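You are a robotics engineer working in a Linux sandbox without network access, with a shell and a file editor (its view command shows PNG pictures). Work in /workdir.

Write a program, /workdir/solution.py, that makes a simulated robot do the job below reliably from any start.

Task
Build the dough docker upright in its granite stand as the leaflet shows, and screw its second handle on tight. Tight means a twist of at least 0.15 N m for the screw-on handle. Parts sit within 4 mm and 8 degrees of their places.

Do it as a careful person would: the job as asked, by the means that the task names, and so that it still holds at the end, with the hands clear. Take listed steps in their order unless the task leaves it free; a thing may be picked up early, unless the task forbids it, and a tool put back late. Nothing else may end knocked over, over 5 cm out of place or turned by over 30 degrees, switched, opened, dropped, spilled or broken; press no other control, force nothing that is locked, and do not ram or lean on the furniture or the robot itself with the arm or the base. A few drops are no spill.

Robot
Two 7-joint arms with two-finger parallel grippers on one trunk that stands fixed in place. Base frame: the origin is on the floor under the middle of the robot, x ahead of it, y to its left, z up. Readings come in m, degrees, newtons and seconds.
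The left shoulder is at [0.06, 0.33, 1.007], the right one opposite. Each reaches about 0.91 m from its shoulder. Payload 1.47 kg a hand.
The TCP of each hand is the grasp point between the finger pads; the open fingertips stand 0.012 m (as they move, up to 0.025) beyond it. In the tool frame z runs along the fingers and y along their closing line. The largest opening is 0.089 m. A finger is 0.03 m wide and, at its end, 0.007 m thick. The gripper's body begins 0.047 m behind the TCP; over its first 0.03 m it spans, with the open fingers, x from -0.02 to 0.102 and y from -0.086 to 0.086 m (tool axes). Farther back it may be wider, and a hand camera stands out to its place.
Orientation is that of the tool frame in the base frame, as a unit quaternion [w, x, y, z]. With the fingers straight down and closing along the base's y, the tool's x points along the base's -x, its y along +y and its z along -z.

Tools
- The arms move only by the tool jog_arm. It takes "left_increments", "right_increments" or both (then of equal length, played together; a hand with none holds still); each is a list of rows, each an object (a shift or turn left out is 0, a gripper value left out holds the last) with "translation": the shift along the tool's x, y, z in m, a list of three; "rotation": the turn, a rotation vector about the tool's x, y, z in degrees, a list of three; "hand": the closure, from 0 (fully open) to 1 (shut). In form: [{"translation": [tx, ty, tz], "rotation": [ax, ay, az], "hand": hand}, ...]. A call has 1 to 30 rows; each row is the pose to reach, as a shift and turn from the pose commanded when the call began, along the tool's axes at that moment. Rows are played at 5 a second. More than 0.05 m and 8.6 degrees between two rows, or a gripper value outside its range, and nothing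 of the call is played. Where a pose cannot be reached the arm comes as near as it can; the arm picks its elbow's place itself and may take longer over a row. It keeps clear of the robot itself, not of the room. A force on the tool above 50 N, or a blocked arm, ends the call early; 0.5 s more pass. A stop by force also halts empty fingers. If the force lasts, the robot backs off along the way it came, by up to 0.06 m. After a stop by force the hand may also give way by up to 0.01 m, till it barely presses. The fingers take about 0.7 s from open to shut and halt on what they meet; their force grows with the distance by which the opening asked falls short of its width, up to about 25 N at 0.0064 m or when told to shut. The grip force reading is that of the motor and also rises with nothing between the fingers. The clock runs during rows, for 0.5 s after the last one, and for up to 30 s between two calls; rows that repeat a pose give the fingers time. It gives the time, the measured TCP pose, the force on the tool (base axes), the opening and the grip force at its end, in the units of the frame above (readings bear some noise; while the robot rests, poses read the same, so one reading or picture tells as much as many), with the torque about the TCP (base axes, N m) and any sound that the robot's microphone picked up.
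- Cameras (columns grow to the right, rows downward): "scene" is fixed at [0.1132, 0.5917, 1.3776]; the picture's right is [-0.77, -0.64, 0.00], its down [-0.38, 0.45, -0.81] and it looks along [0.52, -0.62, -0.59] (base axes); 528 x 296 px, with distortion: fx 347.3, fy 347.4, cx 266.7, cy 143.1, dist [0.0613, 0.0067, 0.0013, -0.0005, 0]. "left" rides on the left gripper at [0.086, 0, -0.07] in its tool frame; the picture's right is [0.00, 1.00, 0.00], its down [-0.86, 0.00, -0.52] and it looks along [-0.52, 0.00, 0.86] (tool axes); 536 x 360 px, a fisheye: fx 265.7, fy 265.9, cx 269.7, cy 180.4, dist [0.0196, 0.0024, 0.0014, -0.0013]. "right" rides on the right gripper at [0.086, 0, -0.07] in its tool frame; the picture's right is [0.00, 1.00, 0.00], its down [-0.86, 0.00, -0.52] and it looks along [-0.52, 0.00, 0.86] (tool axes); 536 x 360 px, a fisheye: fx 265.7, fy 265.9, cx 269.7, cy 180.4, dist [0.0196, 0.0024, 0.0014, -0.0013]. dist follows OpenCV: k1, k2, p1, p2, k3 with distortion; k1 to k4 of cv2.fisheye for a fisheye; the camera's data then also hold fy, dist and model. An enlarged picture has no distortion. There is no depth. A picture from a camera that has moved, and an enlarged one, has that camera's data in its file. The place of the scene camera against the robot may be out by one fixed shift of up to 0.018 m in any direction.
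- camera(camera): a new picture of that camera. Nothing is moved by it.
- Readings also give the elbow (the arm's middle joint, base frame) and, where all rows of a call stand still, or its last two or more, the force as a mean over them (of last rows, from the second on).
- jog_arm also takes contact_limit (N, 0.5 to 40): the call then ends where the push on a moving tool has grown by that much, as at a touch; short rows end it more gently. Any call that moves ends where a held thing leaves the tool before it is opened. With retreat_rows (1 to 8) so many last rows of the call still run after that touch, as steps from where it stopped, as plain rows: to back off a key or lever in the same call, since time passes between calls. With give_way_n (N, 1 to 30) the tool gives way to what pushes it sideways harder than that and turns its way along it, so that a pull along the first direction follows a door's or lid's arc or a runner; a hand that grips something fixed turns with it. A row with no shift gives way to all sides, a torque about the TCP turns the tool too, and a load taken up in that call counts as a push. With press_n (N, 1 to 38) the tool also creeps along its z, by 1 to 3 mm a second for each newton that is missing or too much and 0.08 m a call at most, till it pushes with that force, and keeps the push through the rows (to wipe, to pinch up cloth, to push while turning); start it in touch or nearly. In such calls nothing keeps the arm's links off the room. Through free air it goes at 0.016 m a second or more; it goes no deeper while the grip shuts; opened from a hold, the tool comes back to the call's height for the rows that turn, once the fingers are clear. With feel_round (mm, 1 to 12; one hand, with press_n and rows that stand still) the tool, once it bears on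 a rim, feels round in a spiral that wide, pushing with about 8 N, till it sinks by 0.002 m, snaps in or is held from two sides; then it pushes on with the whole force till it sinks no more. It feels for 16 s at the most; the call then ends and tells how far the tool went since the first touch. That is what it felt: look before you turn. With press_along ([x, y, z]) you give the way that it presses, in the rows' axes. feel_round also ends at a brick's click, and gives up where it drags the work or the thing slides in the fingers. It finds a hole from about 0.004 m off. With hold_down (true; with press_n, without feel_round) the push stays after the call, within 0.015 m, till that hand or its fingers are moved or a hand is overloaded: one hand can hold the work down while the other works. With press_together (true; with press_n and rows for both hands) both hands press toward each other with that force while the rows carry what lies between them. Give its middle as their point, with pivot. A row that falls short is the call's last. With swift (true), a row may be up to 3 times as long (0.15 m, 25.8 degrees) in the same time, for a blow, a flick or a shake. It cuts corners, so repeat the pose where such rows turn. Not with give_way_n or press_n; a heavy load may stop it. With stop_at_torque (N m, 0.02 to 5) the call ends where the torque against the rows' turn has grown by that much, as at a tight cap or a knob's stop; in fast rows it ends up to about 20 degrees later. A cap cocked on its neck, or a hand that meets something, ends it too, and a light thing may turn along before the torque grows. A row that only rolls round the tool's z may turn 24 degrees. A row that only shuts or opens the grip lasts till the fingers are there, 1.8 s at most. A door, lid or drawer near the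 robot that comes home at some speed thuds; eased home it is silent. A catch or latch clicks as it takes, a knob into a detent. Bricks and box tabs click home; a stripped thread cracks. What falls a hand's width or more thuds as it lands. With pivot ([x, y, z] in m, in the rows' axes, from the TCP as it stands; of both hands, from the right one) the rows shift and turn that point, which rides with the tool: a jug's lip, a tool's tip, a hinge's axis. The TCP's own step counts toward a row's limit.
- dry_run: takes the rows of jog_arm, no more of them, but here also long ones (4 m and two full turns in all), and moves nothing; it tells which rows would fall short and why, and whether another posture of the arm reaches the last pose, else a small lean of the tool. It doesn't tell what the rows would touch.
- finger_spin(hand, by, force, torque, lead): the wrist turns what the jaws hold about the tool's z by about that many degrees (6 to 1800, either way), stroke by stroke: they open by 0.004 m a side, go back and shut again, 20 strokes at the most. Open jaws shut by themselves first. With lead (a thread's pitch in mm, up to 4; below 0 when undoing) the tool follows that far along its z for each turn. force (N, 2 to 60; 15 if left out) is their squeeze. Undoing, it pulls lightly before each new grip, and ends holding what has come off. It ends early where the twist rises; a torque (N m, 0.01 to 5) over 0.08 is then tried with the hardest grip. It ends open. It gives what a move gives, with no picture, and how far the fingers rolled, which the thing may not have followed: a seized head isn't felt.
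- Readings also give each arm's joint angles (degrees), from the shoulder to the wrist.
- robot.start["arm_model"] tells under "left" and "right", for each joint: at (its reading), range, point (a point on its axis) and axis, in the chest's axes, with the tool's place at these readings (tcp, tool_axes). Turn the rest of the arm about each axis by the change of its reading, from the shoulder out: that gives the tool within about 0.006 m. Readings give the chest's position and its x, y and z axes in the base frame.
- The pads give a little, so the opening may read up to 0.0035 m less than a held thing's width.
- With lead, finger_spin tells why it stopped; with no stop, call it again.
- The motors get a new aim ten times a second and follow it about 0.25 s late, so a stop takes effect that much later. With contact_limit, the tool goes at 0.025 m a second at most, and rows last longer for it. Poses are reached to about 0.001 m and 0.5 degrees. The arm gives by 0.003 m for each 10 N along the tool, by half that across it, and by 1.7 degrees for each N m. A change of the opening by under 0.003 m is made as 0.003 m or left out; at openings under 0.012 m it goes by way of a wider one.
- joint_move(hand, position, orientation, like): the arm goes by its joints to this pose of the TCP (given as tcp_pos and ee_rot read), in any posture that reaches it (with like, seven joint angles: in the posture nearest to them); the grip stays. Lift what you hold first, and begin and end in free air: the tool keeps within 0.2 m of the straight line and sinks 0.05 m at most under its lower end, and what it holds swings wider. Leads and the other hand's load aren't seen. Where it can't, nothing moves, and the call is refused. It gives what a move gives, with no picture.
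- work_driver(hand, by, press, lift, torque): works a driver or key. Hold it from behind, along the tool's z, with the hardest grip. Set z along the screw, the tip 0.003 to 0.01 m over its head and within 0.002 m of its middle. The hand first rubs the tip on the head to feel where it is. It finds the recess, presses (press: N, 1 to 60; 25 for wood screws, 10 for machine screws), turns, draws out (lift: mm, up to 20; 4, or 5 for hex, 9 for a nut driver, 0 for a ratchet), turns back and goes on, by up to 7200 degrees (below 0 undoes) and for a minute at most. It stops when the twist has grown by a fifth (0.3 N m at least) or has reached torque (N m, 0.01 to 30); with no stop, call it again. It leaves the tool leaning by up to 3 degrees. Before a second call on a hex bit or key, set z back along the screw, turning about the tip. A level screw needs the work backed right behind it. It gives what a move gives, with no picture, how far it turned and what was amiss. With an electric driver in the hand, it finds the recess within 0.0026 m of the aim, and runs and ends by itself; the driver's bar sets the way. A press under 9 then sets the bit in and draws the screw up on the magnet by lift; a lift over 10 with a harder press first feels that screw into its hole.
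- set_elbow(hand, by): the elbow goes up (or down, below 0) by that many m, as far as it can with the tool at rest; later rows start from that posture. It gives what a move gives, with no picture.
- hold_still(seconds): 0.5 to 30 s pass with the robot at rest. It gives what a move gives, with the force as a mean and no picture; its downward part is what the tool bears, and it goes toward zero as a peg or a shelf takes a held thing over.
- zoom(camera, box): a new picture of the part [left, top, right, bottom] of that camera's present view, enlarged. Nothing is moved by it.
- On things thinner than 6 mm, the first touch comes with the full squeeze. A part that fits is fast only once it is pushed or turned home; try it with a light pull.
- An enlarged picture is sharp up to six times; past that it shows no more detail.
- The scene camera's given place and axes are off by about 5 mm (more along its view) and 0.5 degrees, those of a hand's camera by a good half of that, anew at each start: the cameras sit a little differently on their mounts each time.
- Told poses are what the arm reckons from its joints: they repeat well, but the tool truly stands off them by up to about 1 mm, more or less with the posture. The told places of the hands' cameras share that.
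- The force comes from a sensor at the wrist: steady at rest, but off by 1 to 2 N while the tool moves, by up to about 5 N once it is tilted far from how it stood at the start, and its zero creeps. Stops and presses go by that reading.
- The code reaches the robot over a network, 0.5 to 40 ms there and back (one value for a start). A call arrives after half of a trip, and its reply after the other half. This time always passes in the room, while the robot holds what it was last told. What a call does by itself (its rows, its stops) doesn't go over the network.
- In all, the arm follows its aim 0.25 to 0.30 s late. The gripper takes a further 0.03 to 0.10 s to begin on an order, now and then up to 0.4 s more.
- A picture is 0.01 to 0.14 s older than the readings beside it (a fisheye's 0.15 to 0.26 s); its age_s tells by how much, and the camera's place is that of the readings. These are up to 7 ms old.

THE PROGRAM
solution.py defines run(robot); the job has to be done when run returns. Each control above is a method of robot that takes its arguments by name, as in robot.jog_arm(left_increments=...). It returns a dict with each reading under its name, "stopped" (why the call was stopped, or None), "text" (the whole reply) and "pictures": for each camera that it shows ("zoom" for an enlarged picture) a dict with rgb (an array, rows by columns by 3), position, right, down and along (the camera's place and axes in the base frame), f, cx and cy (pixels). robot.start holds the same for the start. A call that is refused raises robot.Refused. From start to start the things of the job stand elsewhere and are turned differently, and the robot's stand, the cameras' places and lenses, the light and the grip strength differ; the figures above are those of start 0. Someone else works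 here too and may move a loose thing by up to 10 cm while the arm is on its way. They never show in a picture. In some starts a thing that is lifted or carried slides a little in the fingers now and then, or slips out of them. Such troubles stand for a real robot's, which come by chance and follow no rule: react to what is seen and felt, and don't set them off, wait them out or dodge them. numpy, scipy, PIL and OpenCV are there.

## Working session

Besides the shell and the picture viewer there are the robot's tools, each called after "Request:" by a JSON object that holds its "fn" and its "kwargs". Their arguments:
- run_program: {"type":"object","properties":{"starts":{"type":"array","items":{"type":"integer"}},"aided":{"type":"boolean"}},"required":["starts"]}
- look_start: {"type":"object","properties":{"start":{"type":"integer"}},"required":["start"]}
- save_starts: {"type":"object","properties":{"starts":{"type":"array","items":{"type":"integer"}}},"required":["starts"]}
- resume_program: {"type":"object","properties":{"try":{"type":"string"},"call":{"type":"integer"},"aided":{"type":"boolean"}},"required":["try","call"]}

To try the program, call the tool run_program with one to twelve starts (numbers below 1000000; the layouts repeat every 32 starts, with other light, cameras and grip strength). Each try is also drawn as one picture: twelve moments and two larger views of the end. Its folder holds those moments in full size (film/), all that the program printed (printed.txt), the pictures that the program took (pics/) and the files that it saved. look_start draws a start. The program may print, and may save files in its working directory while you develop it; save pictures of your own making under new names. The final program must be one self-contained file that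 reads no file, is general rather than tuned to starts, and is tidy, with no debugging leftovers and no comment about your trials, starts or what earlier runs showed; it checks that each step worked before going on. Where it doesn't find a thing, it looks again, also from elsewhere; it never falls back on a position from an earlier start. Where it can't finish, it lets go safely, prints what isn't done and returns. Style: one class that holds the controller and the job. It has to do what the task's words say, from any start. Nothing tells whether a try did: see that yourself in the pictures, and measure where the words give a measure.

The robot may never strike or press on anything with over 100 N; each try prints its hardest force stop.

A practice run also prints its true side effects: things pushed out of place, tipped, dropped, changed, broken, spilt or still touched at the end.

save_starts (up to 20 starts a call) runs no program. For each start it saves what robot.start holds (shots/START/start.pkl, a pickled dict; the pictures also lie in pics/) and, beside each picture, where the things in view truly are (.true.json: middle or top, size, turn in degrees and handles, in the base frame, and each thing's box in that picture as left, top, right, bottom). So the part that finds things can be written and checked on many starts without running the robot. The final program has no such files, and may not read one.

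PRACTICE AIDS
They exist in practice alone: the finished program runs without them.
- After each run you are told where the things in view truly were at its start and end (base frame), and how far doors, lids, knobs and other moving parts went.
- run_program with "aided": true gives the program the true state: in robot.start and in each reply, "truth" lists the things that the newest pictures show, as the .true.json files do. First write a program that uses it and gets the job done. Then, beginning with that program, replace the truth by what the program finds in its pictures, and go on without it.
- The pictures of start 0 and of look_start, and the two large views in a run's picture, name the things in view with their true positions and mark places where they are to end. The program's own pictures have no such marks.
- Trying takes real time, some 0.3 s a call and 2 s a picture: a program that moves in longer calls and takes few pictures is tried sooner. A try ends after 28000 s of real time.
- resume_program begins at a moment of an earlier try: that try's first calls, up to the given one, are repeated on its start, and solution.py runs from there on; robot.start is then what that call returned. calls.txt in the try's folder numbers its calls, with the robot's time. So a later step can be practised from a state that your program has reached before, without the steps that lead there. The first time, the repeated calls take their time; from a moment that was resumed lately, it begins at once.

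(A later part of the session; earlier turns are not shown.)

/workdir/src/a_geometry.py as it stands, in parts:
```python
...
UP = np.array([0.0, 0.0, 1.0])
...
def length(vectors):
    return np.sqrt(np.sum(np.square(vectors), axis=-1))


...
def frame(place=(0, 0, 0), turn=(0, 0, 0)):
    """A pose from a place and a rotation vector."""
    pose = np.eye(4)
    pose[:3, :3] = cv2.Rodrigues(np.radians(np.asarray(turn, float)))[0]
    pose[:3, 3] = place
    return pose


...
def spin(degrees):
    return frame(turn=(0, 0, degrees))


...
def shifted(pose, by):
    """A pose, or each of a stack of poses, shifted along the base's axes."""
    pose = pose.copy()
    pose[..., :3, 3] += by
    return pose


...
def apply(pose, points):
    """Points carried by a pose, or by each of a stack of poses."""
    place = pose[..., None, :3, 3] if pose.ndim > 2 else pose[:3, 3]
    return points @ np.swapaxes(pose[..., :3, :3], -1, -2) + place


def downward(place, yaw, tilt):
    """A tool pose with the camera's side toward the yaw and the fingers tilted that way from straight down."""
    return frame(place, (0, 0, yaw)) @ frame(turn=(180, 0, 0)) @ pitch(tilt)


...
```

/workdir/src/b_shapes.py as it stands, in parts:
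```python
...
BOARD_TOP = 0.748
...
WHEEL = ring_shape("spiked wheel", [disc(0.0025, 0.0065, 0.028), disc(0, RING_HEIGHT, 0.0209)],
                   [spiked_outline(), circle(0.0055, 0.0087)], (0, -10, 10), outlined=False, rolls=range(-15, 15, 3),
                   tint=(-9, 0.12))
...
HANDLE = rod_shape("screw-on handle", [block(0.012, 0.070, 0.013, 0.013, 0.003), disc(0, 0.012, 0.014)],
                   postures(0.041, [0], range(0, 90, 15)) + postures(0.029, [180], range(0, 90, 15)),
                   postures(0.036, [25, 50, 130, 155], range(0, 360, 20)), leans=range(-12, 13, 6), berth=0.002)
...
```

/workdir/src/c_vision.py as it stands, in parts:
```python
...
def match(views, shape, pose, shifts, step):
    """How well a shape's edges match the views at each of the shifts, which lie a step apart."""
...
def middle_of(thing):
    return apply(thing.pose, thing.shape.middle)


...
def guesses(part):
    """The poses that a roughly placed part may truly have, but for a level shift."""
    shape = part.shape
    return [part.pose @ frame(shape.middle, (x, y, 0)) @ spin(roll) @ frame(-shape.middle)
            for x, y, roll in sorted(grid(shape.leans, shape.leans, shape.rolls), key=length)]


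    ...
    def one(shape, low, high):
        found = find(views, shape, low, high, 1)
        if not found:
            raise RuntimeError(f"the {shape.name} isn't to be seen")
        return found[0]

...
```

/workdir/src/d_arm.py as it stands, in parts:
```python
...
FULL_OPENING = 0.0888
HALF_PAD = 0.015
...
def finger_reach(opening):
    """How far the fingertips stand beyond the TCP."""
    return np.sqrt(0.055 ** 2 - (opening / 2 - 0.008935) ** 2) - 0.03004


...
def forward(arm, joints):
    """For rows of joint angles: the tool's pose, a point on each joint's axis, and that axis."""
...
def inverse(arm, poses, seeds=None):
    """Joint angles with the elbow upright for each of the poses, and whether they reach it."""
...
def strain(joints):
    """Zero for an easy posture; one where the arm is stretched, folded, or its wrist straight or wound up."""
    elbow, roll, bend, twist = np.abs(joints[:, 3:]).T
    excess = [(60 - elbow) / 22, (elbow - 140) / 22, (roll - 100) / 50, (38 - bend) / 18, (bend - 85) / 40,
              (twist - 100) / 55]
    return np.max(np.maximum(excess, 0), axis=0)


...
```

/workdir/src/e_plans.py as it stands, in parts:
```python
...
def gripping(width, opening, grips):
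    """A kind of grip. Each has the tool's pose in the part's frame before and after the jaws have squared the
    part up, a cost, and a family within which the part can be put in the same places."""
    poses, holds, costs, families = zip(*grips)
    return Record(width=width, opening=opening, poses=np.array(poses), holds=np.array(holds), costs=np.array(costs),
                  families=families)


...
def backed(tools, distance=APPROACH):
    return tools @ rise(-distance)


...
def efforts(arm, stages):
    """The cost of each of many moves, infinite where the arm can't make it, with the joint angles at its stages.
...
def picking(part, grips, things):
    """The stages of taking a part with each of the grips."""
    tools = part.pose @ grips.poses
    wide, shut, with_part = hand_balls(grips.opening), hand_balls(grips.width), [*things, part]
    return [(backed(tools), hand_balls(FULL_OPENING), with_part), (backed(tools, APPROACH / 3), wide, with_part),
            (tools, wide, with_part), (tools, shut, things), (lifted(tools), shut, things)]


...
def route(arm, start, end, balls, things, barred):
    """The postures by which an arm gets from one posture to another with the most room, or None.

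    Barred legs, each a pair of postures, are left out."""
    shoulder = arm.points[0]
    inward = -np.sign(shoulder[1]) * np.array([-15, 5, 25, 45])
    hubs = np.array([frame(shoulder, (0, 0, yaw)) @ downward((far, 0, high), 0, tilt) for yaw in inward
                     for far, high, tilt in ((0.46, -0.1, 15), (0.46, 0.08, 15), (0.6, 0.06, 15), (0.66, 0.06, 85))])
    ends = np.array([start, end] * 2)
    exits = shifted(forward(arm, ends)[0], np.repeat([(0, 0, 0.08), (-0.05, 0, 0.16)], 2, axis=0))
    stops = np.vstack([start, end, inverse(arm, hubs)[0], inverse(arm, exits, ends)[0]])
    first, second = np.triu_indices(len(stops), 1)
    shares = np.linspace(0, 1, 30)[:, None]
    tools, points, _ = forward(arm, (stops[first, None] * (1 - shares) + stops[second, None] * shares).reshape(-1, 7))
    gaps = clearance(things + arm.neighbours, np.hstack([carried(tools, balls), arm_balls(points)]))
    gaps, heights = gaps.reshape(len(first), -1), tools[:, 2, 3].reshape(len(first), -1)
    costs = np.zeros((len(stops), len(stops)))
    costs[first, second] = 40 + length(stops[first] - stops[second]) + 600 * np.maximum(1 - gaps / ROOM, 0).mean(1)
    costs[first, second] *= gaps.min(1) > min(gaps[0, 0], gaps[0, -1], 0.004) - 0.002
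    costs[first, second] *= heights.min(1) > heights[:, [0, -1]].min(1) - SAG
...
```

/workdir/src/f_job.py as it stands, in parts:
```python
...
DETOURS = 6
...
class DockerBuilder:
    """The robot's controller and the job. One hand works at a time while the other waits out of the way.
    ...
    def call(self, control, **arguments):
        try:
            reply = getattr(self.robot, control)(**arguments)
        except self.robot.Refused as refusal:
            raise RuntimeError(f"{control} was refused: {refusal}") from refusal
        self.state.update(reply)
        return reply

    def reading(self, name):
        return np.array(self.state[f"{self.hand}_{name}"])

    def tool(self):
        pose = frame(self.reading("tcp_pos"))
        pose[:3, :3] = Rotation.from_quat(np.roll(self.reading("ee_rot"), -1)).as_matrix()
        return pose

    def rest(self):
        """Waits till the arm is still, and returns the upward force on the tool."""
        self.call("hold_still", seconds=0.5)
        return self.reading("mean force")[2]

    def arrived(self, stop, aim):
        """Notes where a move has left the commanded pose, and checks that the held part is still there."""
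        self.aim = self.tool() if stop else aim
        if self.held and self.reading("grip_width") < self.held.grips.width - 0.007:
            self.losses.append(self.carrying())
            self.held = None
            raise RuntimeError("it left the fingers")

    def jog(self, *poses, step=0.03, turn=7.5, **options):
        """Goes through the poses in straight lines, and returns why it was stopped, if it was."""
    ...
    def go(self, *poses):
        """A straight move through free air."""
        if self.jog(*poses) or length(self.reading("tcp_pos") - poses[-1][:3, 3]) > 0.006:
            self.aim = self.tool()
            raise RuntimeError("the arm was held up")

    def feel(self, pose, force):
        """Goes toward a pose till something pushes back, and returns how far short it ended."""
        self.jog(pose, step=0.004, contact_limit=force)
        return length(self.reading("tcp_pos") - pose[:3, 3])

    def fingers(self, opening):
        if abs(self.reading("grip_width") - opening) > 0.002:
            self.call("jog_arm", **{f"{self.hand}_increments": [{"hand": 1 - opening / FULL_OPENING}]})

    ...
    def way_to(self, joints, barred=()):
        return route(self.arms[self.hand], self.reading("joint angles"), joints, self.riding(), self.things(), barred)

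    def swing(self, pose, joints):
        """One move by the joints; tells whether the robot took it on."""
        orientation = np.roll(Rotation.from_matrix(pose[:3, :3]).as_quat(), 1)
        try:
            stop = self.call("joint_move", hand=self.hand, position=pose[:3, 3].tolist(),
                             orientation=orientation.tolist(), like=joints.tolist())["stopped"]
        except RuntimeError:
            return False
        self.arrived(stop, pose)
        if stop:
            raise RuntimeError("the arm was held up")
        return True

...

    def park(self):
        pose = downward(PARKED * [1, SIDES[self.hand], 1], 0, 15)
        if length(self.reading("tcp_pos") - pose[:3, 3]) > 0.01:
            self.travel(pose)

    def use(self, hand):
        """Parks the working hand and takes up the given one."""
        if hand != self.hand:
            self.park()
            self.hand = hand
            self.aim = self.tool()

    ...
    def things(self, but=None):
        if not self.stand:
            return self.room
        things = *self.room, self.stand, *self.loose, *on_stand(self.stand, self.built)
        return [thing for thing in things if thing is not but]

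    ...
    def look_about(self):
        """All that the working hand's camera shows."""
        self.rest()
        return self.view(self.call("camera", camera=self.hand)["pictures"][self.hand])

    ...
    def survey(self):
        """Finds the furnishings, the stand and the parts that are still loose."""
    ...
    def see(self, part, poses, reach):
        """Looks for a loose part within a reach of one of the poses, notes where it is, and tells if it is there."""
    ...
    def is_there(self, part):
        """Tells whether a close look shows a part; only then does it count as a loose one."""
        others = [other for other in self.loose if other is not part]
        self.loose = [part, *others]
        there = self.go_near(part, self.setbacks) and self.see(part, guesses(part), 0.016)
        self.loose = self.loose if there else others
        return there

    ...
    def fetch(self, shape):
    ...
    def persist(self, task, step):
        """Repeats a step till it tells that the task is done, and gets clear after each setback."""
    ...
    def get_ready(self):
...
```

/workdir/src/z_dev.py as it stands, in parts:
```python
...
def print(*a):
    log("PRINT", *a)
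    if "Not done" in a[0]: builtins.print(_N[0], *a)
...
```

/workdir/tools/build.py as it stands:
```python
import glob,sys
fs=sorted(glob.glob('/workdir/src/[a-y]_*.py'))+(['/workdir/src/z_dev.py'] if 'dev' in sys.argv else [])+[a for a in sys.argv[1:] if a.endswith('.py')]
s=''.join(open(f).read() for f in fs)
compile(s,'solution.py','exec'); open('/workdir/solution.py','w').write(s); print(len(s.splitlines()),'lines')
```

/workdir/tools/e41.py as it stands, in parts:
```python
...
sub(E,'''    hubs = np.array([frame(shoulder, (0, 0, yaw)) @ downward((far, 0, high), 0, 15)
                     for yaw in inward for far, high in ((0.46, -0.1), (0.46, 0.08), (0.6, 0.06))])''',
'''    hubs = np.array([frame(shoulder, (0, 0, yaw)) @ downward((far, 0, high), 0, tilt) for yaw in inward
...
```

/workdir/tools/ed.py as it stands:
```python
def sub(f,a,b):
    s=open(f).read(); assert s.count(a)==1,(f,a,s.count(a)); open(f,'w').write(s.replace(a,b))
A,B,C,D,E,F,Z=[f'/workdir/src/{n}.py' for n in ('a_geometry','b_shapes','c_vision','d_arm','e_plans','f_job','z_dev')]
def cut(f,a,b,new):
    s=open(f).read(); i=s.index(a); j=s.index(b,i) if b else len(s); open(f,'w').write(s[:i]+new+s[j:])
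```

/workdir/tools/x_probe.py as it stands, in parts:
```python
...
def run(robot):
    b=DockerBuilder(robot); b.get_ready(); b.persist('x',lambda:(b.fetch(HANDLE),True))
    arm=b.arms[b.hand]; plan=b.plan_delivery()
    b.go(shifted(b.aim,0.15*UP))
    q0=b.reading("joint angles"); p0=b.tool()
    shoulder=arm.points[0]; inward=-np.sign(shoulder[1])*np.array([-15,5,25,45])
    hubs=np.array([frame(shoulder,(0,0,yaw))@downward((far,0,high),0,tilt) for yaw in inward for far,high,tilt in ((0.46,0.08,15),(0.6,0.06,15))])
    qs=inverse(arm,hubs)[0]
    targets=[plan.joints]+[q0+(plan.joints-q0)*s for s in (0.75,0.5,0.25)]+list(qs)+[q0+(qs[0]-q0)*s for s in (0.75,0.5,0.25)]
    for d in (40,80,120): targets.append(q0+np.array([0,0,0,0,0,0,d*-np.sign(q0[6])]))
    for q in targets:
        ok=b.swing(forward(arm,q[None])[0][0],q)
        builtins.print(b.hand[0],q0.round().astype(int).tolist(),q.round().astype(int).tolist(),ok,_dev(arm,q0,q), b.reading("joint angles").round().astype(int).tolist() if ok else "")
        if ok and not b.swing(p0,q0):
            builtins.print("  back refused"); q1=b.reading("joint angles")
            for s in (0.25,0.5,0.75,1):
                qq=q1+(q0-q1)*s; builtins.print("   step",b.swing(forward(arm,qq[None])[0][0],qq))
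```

Request:
{"fn": "run_program", "kwargs": {"starts": [103], "aided": true}}

```text
start 103: the program ran to its end; ended at 281 s after 108 calls; force stops 0; side effects: docker handle is still touched; picture: runs/026_start103/film.png
truly, at the start (base frame, m): granite stand middle [0.532, 0.075, 0.761], turned 90.0 degrees; docker axle middle [0.644, -0.143, 0.853], turned -45.0 degrees; spiked wheel middle [0.386, 0.246, 0.752], turned -177.0 degrees; red spacer middle [0.382, -0.271, 0.752], turned 143.0 degrees; spiked wheel middle [0.403, 0.356, 0.752], turned -122.0 degrees; red spacer middle [0.518, -0.187, 0.752], turned -16.0 degrees; spiked wheel middle [0.376, 0.478, 0.751], turned 104.0 degrees; red spacer middle [0.584, -0.163, 0.752], turned -34.0 degrees; spiked wheel middle [0.521, 0.23, 0.751], turned -44.0 degrees; red spacer middle [0.577, -0.251, 0.752], turned -4.0 degrees; spiked wheel middle [0.544, 0.332, 0.752], turned -134.0 degrees; red spacer middle [0.438, -0.341, 0.752], turned -180.0 degrees; spiked wheel middle [0.523, 0.481, 0.752], turned 3.0 degrees; red spacer middle [0.376, -0.189, 0.752], turned 87.0 degrees; spiked wheel middle [0.641, 0.318, 0.752], turned 151.0 degrees; steel collar middle [0.494, -0.402, 0.744], turned 151.0 degrees
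truly, at the end (base frame, m): granite stand middle [0.532, 0.075, 0.761], turned 90.0 degrees; docker axle middle [0.549, -0.045, 0.775], turned -41.0 degrees; spiked wheel middle [0.386, 0.246, 0.752], turned -177.0 degrees; red spacer middle [0.38, -0.261, 0.752], turned 146.0 degrees; spiked wheel middle [0.403, 0.356, 0.752], turned -122.0 degrees; red spacer middle [0.511, -0.17, 0.752], turned -14.0 degrees; red spacer middle [0.577, -0.143, 0.752], turned -32.0 degrees; spiked wheel middle [0.521, 0.23, 0.751], turned -44.0 degrees; red spacer middle [0.574, -0.231, 0.752], turned -2.0 degrees; spiked wheel middle [0.544, 0.332, 0.752], turned -134.0 degrees; red spacer middle [0.439, -0.328, 0.752], turned -177.0 degrees; red spacer middle [0.37, -0.179, 0.752], turned 90.0 degrees; spiked wheel middle [0.641, 0.318, 0.752], turned 151.0 degrees; steel collar middle [0.494, -0.402, 0.744], turned 151.0 degrees; screw-on handle middle [0.714, -0.222, 0.966], turned 1.0 degrees; parts board middle [0.531, -0.226, 0.759], turned -86.0 degrees
se off 0.100 sag 0.002 tilt 25..60 max 60 turn 129 
r [5, 20, 10, 96, -23, 44, -141] [39, 26, 2, 133, -14, -29, -34] True off 0.059 sag 0.000 tilt 25..50 max 50 turn 97 [37, 26, 5, 133, -11, -29, -37]
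r [5, 20, 10, 96, -23, 44, -141] [28, 24, 5, 121, -17, -5, -70] True off 0.028 sag 0.000 tilt 25..40 max 40 turn 64 [28, 24, 4, 121, -17, -4, -69]
r [5, 20, 10, 96, -23, 44, -141] [16, 22, 7, 108, -20, 20, -105] True off 0.007 sag 0.000 tilt 25..31 max 31 turn 31 [15, 22, 8, 108, -22, 20, -104]
r [5, 20, 10, 96, -23, 44, -141] [-15, -16, 0, 118, 0, 63, 0] True off 0.033 sag 0.000 tilt 25..15 max 25 turn 177 [-12, -16, -2, 118, -1, 63, 1]
r [5, 20, 10, 96, -23, 44, -141] [-15, 12, 0, 90, 0, 63, 0] True off 0.019 sag 0.000 tilt 25..15 max 25 turn 177 [-12, 12, -4, 90, 1, 63, -1]
r [5, 20, 10, 96, -23, 44, -141] [5, -16, 0, 118, 0, 63, 0] True off 0.018 sag 0.000 tilt 25..15 max 25 turn 164 [3, -16, 2, 118, 0, 63, 0]
r [5, 20, 10, 96, -23, 44, -141] [5, 12, 0, 90, 0, 63, 0] True off 0.009 sag 0.000 tilt 25..15 max 25 turn 164 [8, 12, -3, 90, 1, 63, -1]
r [5, 20, 10, 96, -23, 44, -141] [25, -16, 0, 118, 0, 63, 0] True off 0.016 sag 0.000 tilt 25..15 max 25 turn 145 [22, -16, 3, 118, 1, 63, -1]
r [5, 20, 10, 96, -23, 44, -141] [25, 12, 0, 90, 0, 63, 0] True off 0.006 sag 0.000 tilt 25..15 max 25 turn 145 [26, 12, 0, 90, 0, 63, 0]
r [5, 20, 10, 96, -23, 44, -141] [45, -16, 0, 118, 0, 63, 0] True off 0.038 sag 0.000 tilt 25..15 max 25 turn 127 [43, -16, 1, 118, 1, 63, -1]
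r [5, 20, 10, 96, -23, 44, -141] [45, 12, 0, 90, 0, 63, 0] True off 0.031 sag 0.000 tilt 25..15 max 25 turn 127 [43, 12, 2, 90, 0, 63, 0]
r [5, 20, 10, 96, -23, 44, -141] [-10, -7, 2, 113, -6, 58, -35] True off 0.019 sag 0.000 tilt 25..17 max 25 turn 137 [-7, -7, 0, 112, -6, 59, -35]
r [5, 20, 10, 96, -23, 44, -141] [-5, 2, 5, 107, -11, 54, -70] True off 0.009 sag 0.000 tilt 25..20 max 25 turn 92 [0, 2, -1, 107, -11, 54, -70]
r [5, 20, 10, 96, -23, 44, -141] [0, 11, 7, 102, -17, 49, -106] True off 0.002 sag 0.000 tilt 25..22 max 25 turn 46 [2, 11, 5, 102, -17, 49, -106]
r [5, 20, 10, 96, -23, 44, -141] [5, 20, 10, 96, -23, 44, -101] True off 0.000 sag 0.000 tilt 25..25 max 25 turn 40 [5, 20, 10, 96, -23, 44, -101]
r [5, 20, 10, 96, -23, 44, -141] [5, 20, 10, 96, -23, 44, -61] True off 0.000 sag 0.000 tilt 25..25 max 25 turn 80 [6, 20, 8, 96, -22, 44, -61]
r [5, 20, 10, 96, -23, 44, -141] [5, 20, 10, 96, -23, 44, -21] True off 0.000 sag 0.000 tilt 25..25 max 25 turn 120 [6, 20, 9, 96, -22, 45, -21]
```

```bash
cd /workdir; head -c 600 runs/026_start103/printed.txt; python - <<'E'
s=open('tools/x_probe.py').read()
s=s.replace("b.persist('x',lambda:(b.fetch(HANDLE),True))","""b.persist('axle',b.advance); pp=b.plan_pick; arms=dict(b.arms)
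    def only_left(part,grips):
        b.arms={'left':arms['left']}
        try: return pp(part,grips)
        finally: b.arms=arms
    b.plan_pick=only_left
    b.persist('x',lambda:(b.fetch(HANDLE),True))""")
s=s.replace("b.go(shifted(b.aim,0.15*UP))","qq=np.array([48.87,40.6,0,59.45,-35.16,47.01,-130.1]); b.go(shifted(b.aim,0.06*UP)); builtins.print(b.reading('joint angles'),b.swing(forward(arm,qq[None])[0][0],qq)); plan.joints=np.array([17,-17,0,135,44,39,-73.])")
s=s.replace("(0.46,0.08,15),(0.6,0.06,15))])","(0.46,0.08,15),(0.6,0.06,15))])[::2]")
open('tools/x_probe.py','w').write(s)
E
python tools/build.py dev tools/x_probe.py
```

```text
r [5, 20, 10, 96, -23, 44, -141] [50, 29, 0, 145, -11, -54, 1] False off 0.100 sag 0.002 tilt 25..60 max 60 turn 129 
r [5, 20, 10, 96, -23, 44, -141] [39, 26, 2, 133, -14, -29, -34] True off 0.059 sag 0.000 tilt 25..50 max 50 turn 97 [37, 26, 5, 133, -11, -29, -37]
r [5, 20, 10, 96, -23, 44, -141] [28, 24, 5, 121, -17, -5, -70] True off 0.028 sag 0.000 tilt 25..40 max 40 turn 64 [28, 24, 4, 121, -17, -4, -69]
r [5, 20, 10, 96, -23, 44, -141] [16, 22, 7, 108, -20, 20, -105] True off 0.007 sag 0.000 tilt 25..31 max 31 turn 31 [15, 22, 8, 108, -22, 20, -104]
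r [5, 20, 10, 96, -23, 44, -141] [-151630 lines
```

Request:
{"fn": "run_program", "kwargs": {"starts": [103], "aided": true}}

```text
start 103: the program ran to its end; ended at 294 s after 128 calls; force stops 0; side effects: docker handle is still touched; picture: runs/027_start103/film.png
truly, at the start (base frame, m): granite stand middle [0.532, 0.075, 0.761], turned 90.0 degrees; docker axle middle [0.644, -0.143, 0.853], turned -45.0 degrees; spiked wheel middle [0.386, 0.246, 0.752], turned -177.0 degrees; red spacer middle [0.382, -0.271, 0.752], turned 143.0 degrees; spiked wheel middle [0.403, 0.356, 0.752], turned -122.0 degrees; red spacer middle [0.518, -0.187, 0.752], turned -16.0 degrees; spiked wheel middle [0.376, 0.478, 0.751], turned 104.0 degrees; red spacer middle [0.584, -0.163, 0.752], turned -34.0 degrees; spiked wheel middle [0.521, 0.23, 0.751], turned -44.0 degrees; red spacer middle [0.577, -0.251, 0.752], turned -4.0 degrees; spiked wheel middle [0.544, 0.332, 0.752], turned -134.0 degrees; red spacer middle [0.438, -0.341, 0.752], turned -180.0 degrees; spiked wheel middle [0.523, 0.481, 0.752], turned 3.0 degrees; red spacer middle [0.376, -0.189, 0.752], turned 87.0 degrees; spiked wheel middle [0.641, 0.318, 0.752], turned 151.0 degrees; steel collar middle [0.494, -0.402, 0.744], turned 151.0 degrees
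truly, at the end (base frame, m): granite stand middle [0.532, 0.075, 0.761], turned 90.0 degrees; docker axle middle [0.532, 0.076, 0.853], turned -90.0 degrees; spiked wheel middle [0.386, 0.246, 0.752], turned -177.0 degrees; red spacer middle [0.382, -0.271, 0.752], turned 143.0 degrees; spiked wheel middle [0.403, 0.356, 0.752], turned -122.0 degrees; red spacer middle [0.517, -0.187, 0.752], turned -16.0 degrees; spiked wheel middle [0.376, 0.478, 0.751], turned 104.0 degrees; red spacer middle [0.584, -0.163, 0.752], turned -34.0 degrees; spiked wheel middle [0.521, 0.23, 0.751], turned -44.0 degrees; red spacer middle [0.577, -0.251, 0.752], turned -4.0 degrees; spiked wheel middle [0.544, 0.332, 0.752], turned -134.0 degrees; red spacer middle [0.438, -0.341, 0.752], turned -180.0 degrees; spiked wheel middle [0.523, 0.481, 0.752], turned 3.0 degrees; red spacer middle [0.376, -0.189, 0.752], turned 87.0 degrees; spiked wheel middle [0.641, 0.318, 0.752], turned 151.0 degrees; steel collar middle [0.494, -0.402, 0.744], turned 151.0 degrees
[ 46.4  51.6   4.4  67.2 -60.4  34.7  80.5] False
l [46, 52, 4, 67, -60, 35, 80] [17, -17, 0, 135, 44, 39, -73] True off 0.052 sag 0.000 tilt 48..40 max 48 turn 50 [19, -17, -2, 135, 44, 39, -73]
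l [46, 52, 4, 67, -60, 35, 80] [24, 0, 1, 118, 18, 38, -35] True off 0.035 sag 0.000 tilt 48..27 max 48 turn 43 [22, 0, 4, 118, 18, 38, -35]
l [46, 52, 4, 67, -60, 35, 80] [32, 17, 2, 101, -8, 37, 4] True off 0.018 sag 0.000 tilt 48..25 max 48 turn 32 [31, 17, 3, 101, -9, 37, 4]
l [46, 52, 4, 67, -60, 35, 80] [39, 34, 3, 84, -34, 36, 42] True off 0.005 sag 0.000 tilt 48..35 max 48 turn 18 [39, 34, 3, 84, -34, 35, 42]
l [46, 52, 4, 67, -60, 35, 80] [-15, -16, 0, 118, 0, 63, 0] True off 0.154 sag 0.000 tilt 48..15 max 48 turn 42 [-15, -16, 0, 118, 0, 63, 0]
l [46, 52, 4, 67, -60, 35, 80] [5, -16, 0, 118, 0, 63, 0] True off 0.111 sag 0.000 tilt 48..15 max 48 turn 33 [5, -16, 0, 118, 0, 63, 0]
l [46, 52, 4, 67, -60, 35, 80] [25, -16, 0, 118, 0, 63, 0] True off 0.082 sag 0.000 tilt 48..15 max 48 turn 36 [25, -16, 0, 118, 0, 62, 0]
l [46, 52, 4, 67, -60, 35, 80] [45, -16, 0, 118, 0, 63, 0] True off 0.061 sag 0.000 tilt 48..15 max 48 turn 47 [41, -16, 3, 118, 1, 63, -1]
l [46, 52, 4, 67, -60, 35, 80] [0, 1, 1, 105, -15, 56, 20] True off 0.098 sag 0.000 tilt 48..22 max 48 turn 38 [2, 1, -1, 106, -15, 55, 20]
l [46, 52, 4, 67, -60, 35, 80] [16, 18, 2, 93, -30, 49, 40] True off 0.048 sag 0.000 tilt 48..32 max 48 turn 29 [16, 18, 2, 93, -30, 48, 40]
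l [46, 52, 4, 67, -60, 35, 80] [31, 35, 3, 80, -45, 42, 60] True off 0.013 sag 0.000 tilt 48..41 max 48 turn 16 [30, 35, 5, 80, -47, 42, 61]
l [46, 52, 4, 67, -60, 35, 80] [46, 52, 4, 67, -60, 35, 40] True off 0.000 sag 0.000 tilt 48..48 max 48 turn 40 [46, 52, 5, 67, -61, 35, 41]
l [46, 52, 4, 67, -60, 35, 80] [46, 52, 4, 67, -60, 35, 0] True off 0.000 sag 0.000 tilt 48..48 max 48 turn 80 [46, 52, 5, 67, -60, 35, 0]
l [46, 52, 4, 67, -60, 35, 80] [46, 52, 4, 67, -60, 35, -40] True off 0.000 sag 0.000 tilt 48..48 max 48 turn 120 [46, 52, 5, 67, -61, 35, -39]
```

```bash
cd /workdir/tools; cat > e_a1.py <<'E'
from ed import *
cut(F,'    def swing(self, pose, joints):','    def park(self):','''    def swing(self, joints, pose=None, halvings=3):
        """Goes to a posture by the joints, in shorter moves where the robot refuses it; tells whether it got there."""
        pose = forward(self.arms[self.hand], joints[None])[0][0] if pose is None else pose
        orientation = np.roll(Rotation.from_matrix(pose[:3, :3]).as_quat(), 1)
        try:
            stop = self.call("joint_move", hand=self.hand, position=pose[:3, 3].tolist(),
                             orientation=orientation.tolist(), like=joints.tolist())["stopped"]
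        except RuntimeError:
            halves = ((self.reading("joint angles") + joints) / 2, None), (joints, pose)
            return halvings > 0 and all(self.swing(*half, halvings - 1) for half in halves)
        self.arrived(stop, pose)
        if stop:
            raise RuntimeError("the arm was held up")
        return True

    def travel(self, pose, joints=None):
        """Goes to a pose round the things that are known, and by another way where the robot refuses one."""
        joints, barred = inverse(self.arms[self.hand], pose[None])[0][0] if joints is None else joints, []
        while len(barred) < DETOURS and (way := self.way_to(joints, barred)) is not None:
            for posture, aim in zip(way, [None] * (len(way) - 1) + [pose]):
                if not self.swing(posture, aim):
                    barred.append((self.reading("joint angles"), posture))
                    break
            else:
                return
        raise RuntimeError("no free way for the arm")

''')
sub(E,"((0.46, -0.1, 15), (0.46, 0.08, 15), (0.6, 0.06, 15), (0.66, 0.06, 85))])","((0.46, -0.1), (0.46, 0.08), (0.6, 0.06))])")
sub(E,"downward((far, 0, high), 0, tilt) for yaw in inward\n                     for far, high, tilt in","downward((far, 0, high), 0, 15) for yaw in inward\n                     for far, high in")
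sub(E,"    stops = np.vstack([start, end, inverse(arm, hubs)[0], inverse(arm, exits, ends)[0]])\n","    exits = inverse(arm, exits, ends)[0]\n    stops = np.vstack([start, end, inverse(arm, hubs)[0], exits[strain(exits) < np.maximum(strain(ends), 1)]])\n")
E
python e_a1.py; cd ..; cat > tools/x_probe.py <<'E'

def run(robot):
    b=DockerBuilder(robot); b.get_ready(); b.persist('axle',b.advance); pp=b.plan_pick; arms=dict(b.arms)
    def only_left(part,grips):
        b.arms={'left':arms['left']}
        try: return pp(part,grips)
        finally: b.arms=arms
    b.plan_pick=only_left
    b.persist('x',lambda:(b.fetch(HANDLE),True))
    arm=b.arms[b.hand]; b.go(shifted(b.aim,0.1*UP))
    q0=np.array([48.87,40.6,0,59.45,-35.16,47.01,-130.1])
    def show(tag,q,h):
        n=_N[0]; ok=b.swing(np.array(q,float),None,h); builtins.print(tag,np.round(q).astype(int).tolist(),h,ok,_N[0]-n,b.reading("joint angles").round().astype(int).tolist()); return ok
    show('in',q0,3)
    for q in ([17,-17,0,135,44,39,-73],[-15,-16,0,118,0,63,0],[25,-16,0,118,0,63,0],[45,12,0,90,0,63,0],[45,-16,0,118,0,63,0]):
        if show('whole',q,0) or show('split',q,3): show('back',q0,3)
E
python tools/build.py dev tools/x_probe.py
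```

```text
1619 lines
```

Request:
{"fn": "run_program", "kwargs": {"starts": [103], "aided": true}}

```text
start 103: the program ran to its end; ended at 262 s after 137 calls; force stops 0; side effects: docker handle is still touched; picture: runs/028_start103/film.png
truly, at the start (base frame, m): granite stand middle [0.532, 0.075, 0.761], turned 90.0 degrees; docker axle middle [0.644, -0.143, 0.853], turned -45.0 degrees; spiked wheel middle [0.386, 0.246, 0.752], turned -177.0 degrees; red spacer middle [0.382, -0.271, 0.752], turned 143.0 degrees; spiked wheel middle [0.403, 0.356, 0.752], turned -122.0 degrees; red spacer middle [0.518, -0.187, 0.752], turned -16.0 degrees; spiked wheel middle [0.376, 0.478, 0.751], turned 104.0 degrees; red spacer middle [0.584, -0.163, 0.752], turned -34.0 degrees; spiked wheel middle [0.521, 0.23, 0.751], turned -44.0 degrees; red spacer middle [0.577, -0.251, 0.752], turned -4.0 degrees; spiked wheel middle [0.544, 0.332, 0.752], turned -134.0 degrees; red spacer middle [0.438, -0.341, 0.752], turned -180.0 degrees; spiked wheel middle [0.523, 0.481, 0.752], turned 3.0 degrees; red spacer middle [0.376, -0.189, 0.752], turned 87.0 degrees; spiked wheel middle [0.641, 0.318, 0.752], turned 151.0 degrees; steel collar middle [0.494, -0.402, 0.744], turned 151.0 degrees
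truly, at the end (base frame, m): granite stand middle [0.532, 0.075, 0.761], turned 90.0 degrees; docker axle middle [0.532, 0.075, 0.853], turned -89.0 degrees; spiked wheel middle [0.386, 0.246, 0.752], turned -177.0 degrees; red spacer middle [0.382, -0.271, 0.752], turned 143.0 degrees; spiked wheel middle [0.403, 0.356, 0.752], turned -122.0 degrees; red spacer middle [0.517, -0.187, 0.752], turned -16.0 degrees; spiked wheel middle [0.376, 0.478, 0.751], turned 104.0 degrees; red spacer middle [0.584, -0.163, 0.752], turned -34.0 degrees; spiked wheel middle [0.521, 0.23, 0.751], turned -44.0 degrees; red spacer middle [0.577, -0.251, 0.752], turned -4.0 degrees; spiked wheel middle [0.544, 0.332, 0.752], turned -134.0 degrees; red spacer middle [0.438, -0.341, 0.752], turned -180.0 degrees; spiked wheel middle [0.523, 0.481, 0.752], turned 3.0 degrees; red spacer middle [0.376, -0.189, 0.752], turned 87.0 degrees; spiked wheel middle [0.641, 0.318, 0.752], turned 151.0 degrees; steel collar middle [0.494, -0.402, 0.744], turned 151.0 degrees
in [49, 41, 0, 59, -35, 47, -130] 3 True 3 [48, 41, 1, 59, -36, 47, -130]
whole [17, -17, 0, 135, 44, 39, -73] 0 False 1 [48, 41, 1, 59, -36, 47, -130]
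split [17, -17, 0, 135, 44, 39, -73] 3 True 3 [18, -17, -1, 135, 43, 39, -72]
back [49, 41, 0, 59, -35, 47, -130] 3 True 3 [48, 41, 1, 59, -36, 48, -130]
whole [-15, -16, 0, 118, 0, 63, 0] 0 False 1 [48, 41, 1, 59, -36, 48, -130]
split [-15, -16, 0, 118, 0, 63, 0] 3 True 3 [-13, -16, -2, 118, 0, 63, 0]
back [49, 41, 0, 59, -35, 47, -130] 3 True 3 [48, 40, 2, 60, -37, 47, -129]
whole [25, -16, 0, 118, 0, 63, 0] 0 False 1 [48, 40, 2, 60, -37, 47, -129]
split [25, -16, 0, 118, 0, 63, 0] 3 True 3 [24, -16, 0, 118, 0, 63, 0]
back [49, 41, 0, 59, -35, 47, -130] 3 True 3 [47, 41, 3, 59, -38, 48, -130]
whole [45, 12, 0, 90, 0, 63, 0] 0 False 1 [47, 41, 3, 59, -38, 48, -130]
split [45, 12, 0, 90, 0, 63, 0] 3 True 3 [44, 12, 0, 90, 0, 63, 0]
back [49, 41, 0, 59, -35, 47, -130] 3 True 3 [48, 40, 2, 60, -37, 47, -129]
whole [45, -16, 0, 118, 0, 63, 0] 0 False 1 [48, 40, 2, 60, -37, 47, -129]
split [45, -16, 0, 118, 0, 63, 0] 3 True 3 [46, -16, -1, 118, 0, 63, 0]
back [49, 41, 0, 59, -35, 47, -130] 3 True 3 [48, 41, 1, 60, -36, 47, -130]
```

```bash
cd /workdir; for s in 70 102; do awk '$1>=43 && $1<=52 && $1 ~ /^[0-9]+$/' runs/024_start$s/log.txt | sed 's/joint_move was refused: it found no way there; nothing moved//; s/ w 0.*//' | cut -c1-190; done; cat runs/02[0-4]_start*/log.txt | python -c "
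import sys,re,numpy as np
n=0
for l in sys.stdin:
    m=re.match(r\"(\d+) joint_move . \{'like': (\[.*?\])\}.* q (\[.*?\])\",l)
    if m:
        n+=1; a,b=np.array(eval(m[2])),np.array(eval(m[3]))
        if np.abs(a-b).max()>20: print(m[1],a.round(),b)
print(n)"
```

```text
43 jog_arm r {'n': 1, 'hand': 1.0} t 87.1 [0.6555, -0.5198, 0.8298] q [-8, 35, -2, 95, -37, 50, 104]
44 jog_arm r {'n': 2} t 88.1 [0.6547, -0.5087, 0.8883] q [-7, 30, -2, 94, -35, 56, 101]
45 joint_move REFUSED 
46 joint_move REFUSED 
47 joint_move REFUSED 
48 joint_move r {'like': [4.97, 21.81, -0.0, 125.6, -0.02, -52.4, 0.01]} t 107.0 [0.7173, -0.2717, 1.0675] q [61, 67, -90, 122, -19, -62, 79]
49 joint_move REFUSED 
50 jog_arm r {'n': 2} t 112.0 [0.7178, -0.2723, 1.1201] q [63, 61, -95, 118, -28, -59, 82]
51 jog_arm r {'n': 1} t 116.3 [0.7179, -0.2725, 1.1202] q [63, 61, -95, 118, -28, -59, 82]
52 jog_arm r {'n': 1} t 121.0 [0.7179, -0.2724, 1.1202] q [63, 61, -95, 118, -28, -59, 82]
43 jog_arm r {'n': 1, 'hand': 1.0} t 87.5 [0.6566, -0.5196, 0.8298] q [-8, 36, -2, 95, -37, 49, 104]
44 jog_arm r {'n': 2} t 88.4 [0.6556, -0.5083, 0.8888] q [-7, 30, -1, 94, -35, 56, 101]
45 joint_move REFUSED 
46 joint_move REFUSED 
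47 joint_move REFUSED 
48 joint_move r {'like': [4.98, 21.83, -0.0, 125.56, -0.02, -52.39, 0.01]} t 107.1 [0.7179, -0.2722, 1.0672] q [61, 67, -90, 121, -19, -63, 79]
49 joint_move REFUSED 
50 jog_arm r {'n': 2} t 112.3 [0.7174, -0.2731, 1.1199] q [63, 61, -94, 119, -28, -59, 81]
51 jog_arm r {'n': 1} t 116.8 [0.7175, -0.2732, 1.1198] q [62, 61, -94, 119, -28, -59, 81]
52 jog_arm r {'n': 1} t 121.8 [0.7175, -0.2732, 1.1198] q [62, 61, -94, 119, -28, -59, 81]
122 [ 16.   5.  -0. 110.  -2.  50.   7.] [ 29  18   2 105 -15  48  56]
258 [-21.  -1.  -0. 138.  -0.  43.   9.] [ -1  -1 -20 138  -1  43   9]
272 [ 24.   2.   0. 114.   1.  49.  -3.] [  0   3  14 119   7  44 -26]
328 [39. 20. -0. 91. -2. 54.  7.] [ 16  20  -1 102  -4  53  44]
332 [19. 20. -0. 91. -1. 54.  4.] [ 24  26   1  87   2  56 -23]
244 [ 31.   0.  -0. 116.  -4.  49.  13.] [  9   0  22 116  -4  49  13]
360 [ 31.  -7.  -0. 124.  -6.  49.  20.] [  8  -5   8 128 -10  52  66]
33 [-14.  34.   0. 146. -14. -80.   0.] [ 11  38 -27 145 -13 -82  16]
444 [ 26.   5.   0. 111.   2.  49.  -8.] [  4  14   0 113  -2  50  51]
33 [ -3.  42.   0. 123.  -4. -66.   1.] [ 18  46 -25 123  -4 -66  19]
773 [  3.  45.  -0. 139. -27. -83.  -2.] [-21  48  25 141 -29 -76 -19]
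33 [ 16.  34.   0. 146.  16. -80.  -0.] [ 41  37 -27 147  16 -76  16]
441 [ 31.   0.  -0. 116.  -4.  49.  13.] [ 11   0  20 116  -4  49  13]
484 [ 31.   0.  -0. 116.  -4.  49.  13.] [  3   0  28 116  -4  49  14]
114 [ 34.  36.  -0. 138.   4. -75.  -0.] [ 57  40 -26 139   4 -74  16]
191 [ 21.  -4.   0. 121.   8.  50. -29.] [ 18  -1   2 134 -18  38  62]
55 [  5.  35.   0. 143.   5. -78.  -0.] [ 39  42 -37 144   4 -76  24]
931 [  2.  45.   0. 136. -28. -81.  -0.] [-28  51  31 138 -30 -71 -23]
198 [31. 19. -0. 97.  3. 40. -6.] [ 28  20  -2 106 -18  33  37]
255 [ 15.   5.  -0. 110.  -2.  50.   7.] [ -26    2    4  142   85   18 -114]
33 [ 23.  34.   0. 143.  23. -77.  -1.] [ 51  37 -30 145  23 -71  15]
67 [ 23.  33.   0. 145.  24. -78.  -1.] [ 54  38 -33 147  23 -72  18]
33 [ -5.  35.  -0. 143.  -5. -78.   0.] [-31  39  29 143  -5 -77 -18]
33 [  4.  36.  -0. 139.   4. -75.  -0.] [ 33  42 -33 139   3 -74  21]
33 [-14.  34.   0. 145. -14. -80.   0.] [-52  43  41 147 -13 -75 -27]
302 [-30.   1.  -0. 140.  20.  47.  -8.] [ -6   1 -24 139  21  48  -9]
33 [ -3.  42.   0. 123.  -3. -65.   1.] [-26  46  27 124  -2 -64 -19]
33 [  4.  35.   0. 142.   5. -78.  -0.] [-16  38  23 142   4 -78 -14]
260 [ 15.   5.  -0. 110.  -2.  50.   7.] [-12   0  19 129  11  28 -23]
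33 [  4.  36.  -0. 139.   4. -75.  -0.] [-18  39  24 138   4 -76 -15]
33 [ 17.  34.   0. 146.  17. -80.   0.] [ 42  37 -27 147  16 -76  16]
231 [ 31.  -0.  -0. 117.  -4.  49.  12.] [  3   0  28 117  -3  48  12]
275 [ 31.  -0.  -0. 117.  -4.  49.  12.] [ 10   0  21 117  -3  48  12]
413 [  8.   4.   0. 139.  -3. -19.   3.] [  7  37   0 127  -3 -38   2]
33 [ 23.  34.  -0. 143.  24. -77.  -1.] [ -3  38  28 141  22 -82 -18]
33 [ -5.  35.  -0. 143.  -5. -78.   0.] [-31  39  29 143  -5 -76 -18]
205 [ 15.   5.  -0. 110.  -2.  50.   7.] [  1   9   2 122 -20  43  76]
33 [  4.  36.  -0. 139.   4. -75.  -0.] [-19  39  26 138   4 -75 -17]
33 [ -3.  42.   0. 123.  -4. -66.   1.] [ 17  46 -24 123  -4 -66  18]
66 [35. 36.  0. 71. -3. 48.  7.] [ 17  41   0  85 -31  45  80]
48 [  5.  22.  -0. 126.  -0. -52.   0.] [ 61  67 -90 121 -19 -63  79]
180 [ 26.   4.   0. 111.   4.  50. -14.] [ -2  26   2 103  18  48 -80]
371 [  5.  22.  -0. 126.  -0. -52.  -0.] [ 61  67 -90 122 -19 -62  79]
33 [  5.  35.   0. 142.   5. -78.  -0.] [ 38  42 -37 143   4 -76  24]
67 [ 31.  22.   0.  88.   4.  56. -14.] [ 20  18   1 105  15  48 -57]
464 [  5.  22.   0. 126.   0. -52.  -0.] [ 61  67 -90 122 -19 -63  79]
823 [-15.  22.   0. 126.   0. -52.  -0.] [ 42  64 -87 122 -19 -61  75]
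65 [42. 33.  0. 75. -4. 47.  9.] [ 35  30  -2  90 -18  40  42]
1266 [45. 12. -0. 90. -0. 63. -0.] [ 32  38   0  73 -13  58  53]
1502 [42. 34.  0. 61. -4. 60.  8.] [ 32  39   2  71  13  48 -31]
33 [  4.  37.  -0. 139.   4. -75.  -0.] [ 34  42 -34 139   4 -74  22]
424 [ 45.  22.  -0. 126.  -0. -52.   0.] [ 42  53   1  59 -16  84 -43]
48 [  5.  22.  -0. 126.  -0. -52.   0.] [ 61  67 -90 122 -19 -62  79]
244 [ 26.   4.   0. 111.   4.  50. -15.] [ 11   9   2 126 -21  40  76]
33 [-14.  34.   0. 146. -14. -80.   0.] [ 11  37 -27 146 -13 -83  16]
33 [ -3.  42.   0. 123.  -4. -66.   1.] [ 18  46 -26 123  -4 -66  20]
66 [ -3.  41.   0. 126.  -3. -67.   1.] [ 20  45 -28 125  -4 -68  20]
9084
```

```bash
cd /workdir; cat > tools/x_wheel.py <<'E'

def run(robot):
    b=DockerBuilder(robot); b.persist('r',b.get_ready); b.persist('s',lambda:(b.survey(),True))
    part=min([p for p in b.loose if p.shape is WHEEL],key=lambda p:length(p.pose[:2,3]-(0.53,0.35)))
    b.use('left'); arm=b.arms['left']; W=0.055
    def make(tilt,phase,inset):
        pose=downward((-inset,0,0.0015),0,tilt)@frame((HALF_PAD,0,-finger_reach(W)))
        return gripping(W,W+0.015,[(spin(t)@pose,spin(t)@pose,0,0) for t in range(phase,360,30)])
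    b.is_there(part); b.use('left')
    for tilt,phase,inset in ((15,15,0.0093),(15,0,0.004),(8,15,0.0093),(25,0,0.004),(25,15,0.008)):
        g=make(tilt,phase,inset); dz=None; out=[]
        for low in (0,0.0015,0.003,0.004):
          try:
            costs,joints=efforts(arm,picking(part,g,b.things(but=part))); i=costs.argmin()
            if not np.isfinite(costs[i]): out.append('nofit'); break
            b.fingers(FULL_OPENING); b.travel(backed(part.pose@g.poses[i]),joints[0,i])
            if not b.see(part,guesses(part),0.012): out.append('unseen'); break
            grasp=part.pose@g.poses[i]; b.fingers(g.opening); b.go(backed(grasp,0.02))
            if dz is None:
                b.go(grasp); b.feel(shifted(grasp,-0.009*UP),2.5); f=b.rest()
                corner=apply(b.tool(),np.array([HALF_PAD*-1,0,finger_reach(b.reading('grip_width'))])); dz=corner[2]-BOARD_TOP
                out.append('dz %.1f F %.1f'%(dz*1000,f)); b.go(shifted(grasp,0.002*UP))
            grasp=shifted(grasp,UP*(low-0.0015+dz)); b.go(grasp); b.fingers(W-0.013); w0=b.reading('grip_width'); f=b.reading('wrist_force')[2]
            up=shifted(grasp,0.03*UP); b.jog(up); stop=b.jog(shifted(up,(0.03,0,0.01)),shifted(up,(-0.03,0.02,0)),up@spin(20),up@spin(-20),up)
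            b.look_about(); tr=b.state['truth']; tr=tr['things'] if isinstance(tr,dict) else tr
            t=min([t for t in tr if 'wheel' in t['name']],key=lambda t:length(np.array(t['centre'])-middle_of(part)-0.03*UP))
            out.append('| %.1f: w %.1f>%.1f F%.0f T%.0f z%.0f%s'%(low*1000,w0*1000,b.reading('grip_width')*1000,f,t['tilt'],(t['centre'][2]-0.7525)*1000,' STOP' if stop else ''))
            b.go(shifted(grasp,0.001*UP)); b.fingers(g.opening); b.go(backed(grasp))
          except RuntimeError as e: out.append('| %s'%e); b.aim=b.tool(); b.jog(backed(b.aim))
        builtins.print(tilt,phase,inset,*out)
E
python tools/build.py dev tools/x_wheel.py
```

```text
1633 lines
```

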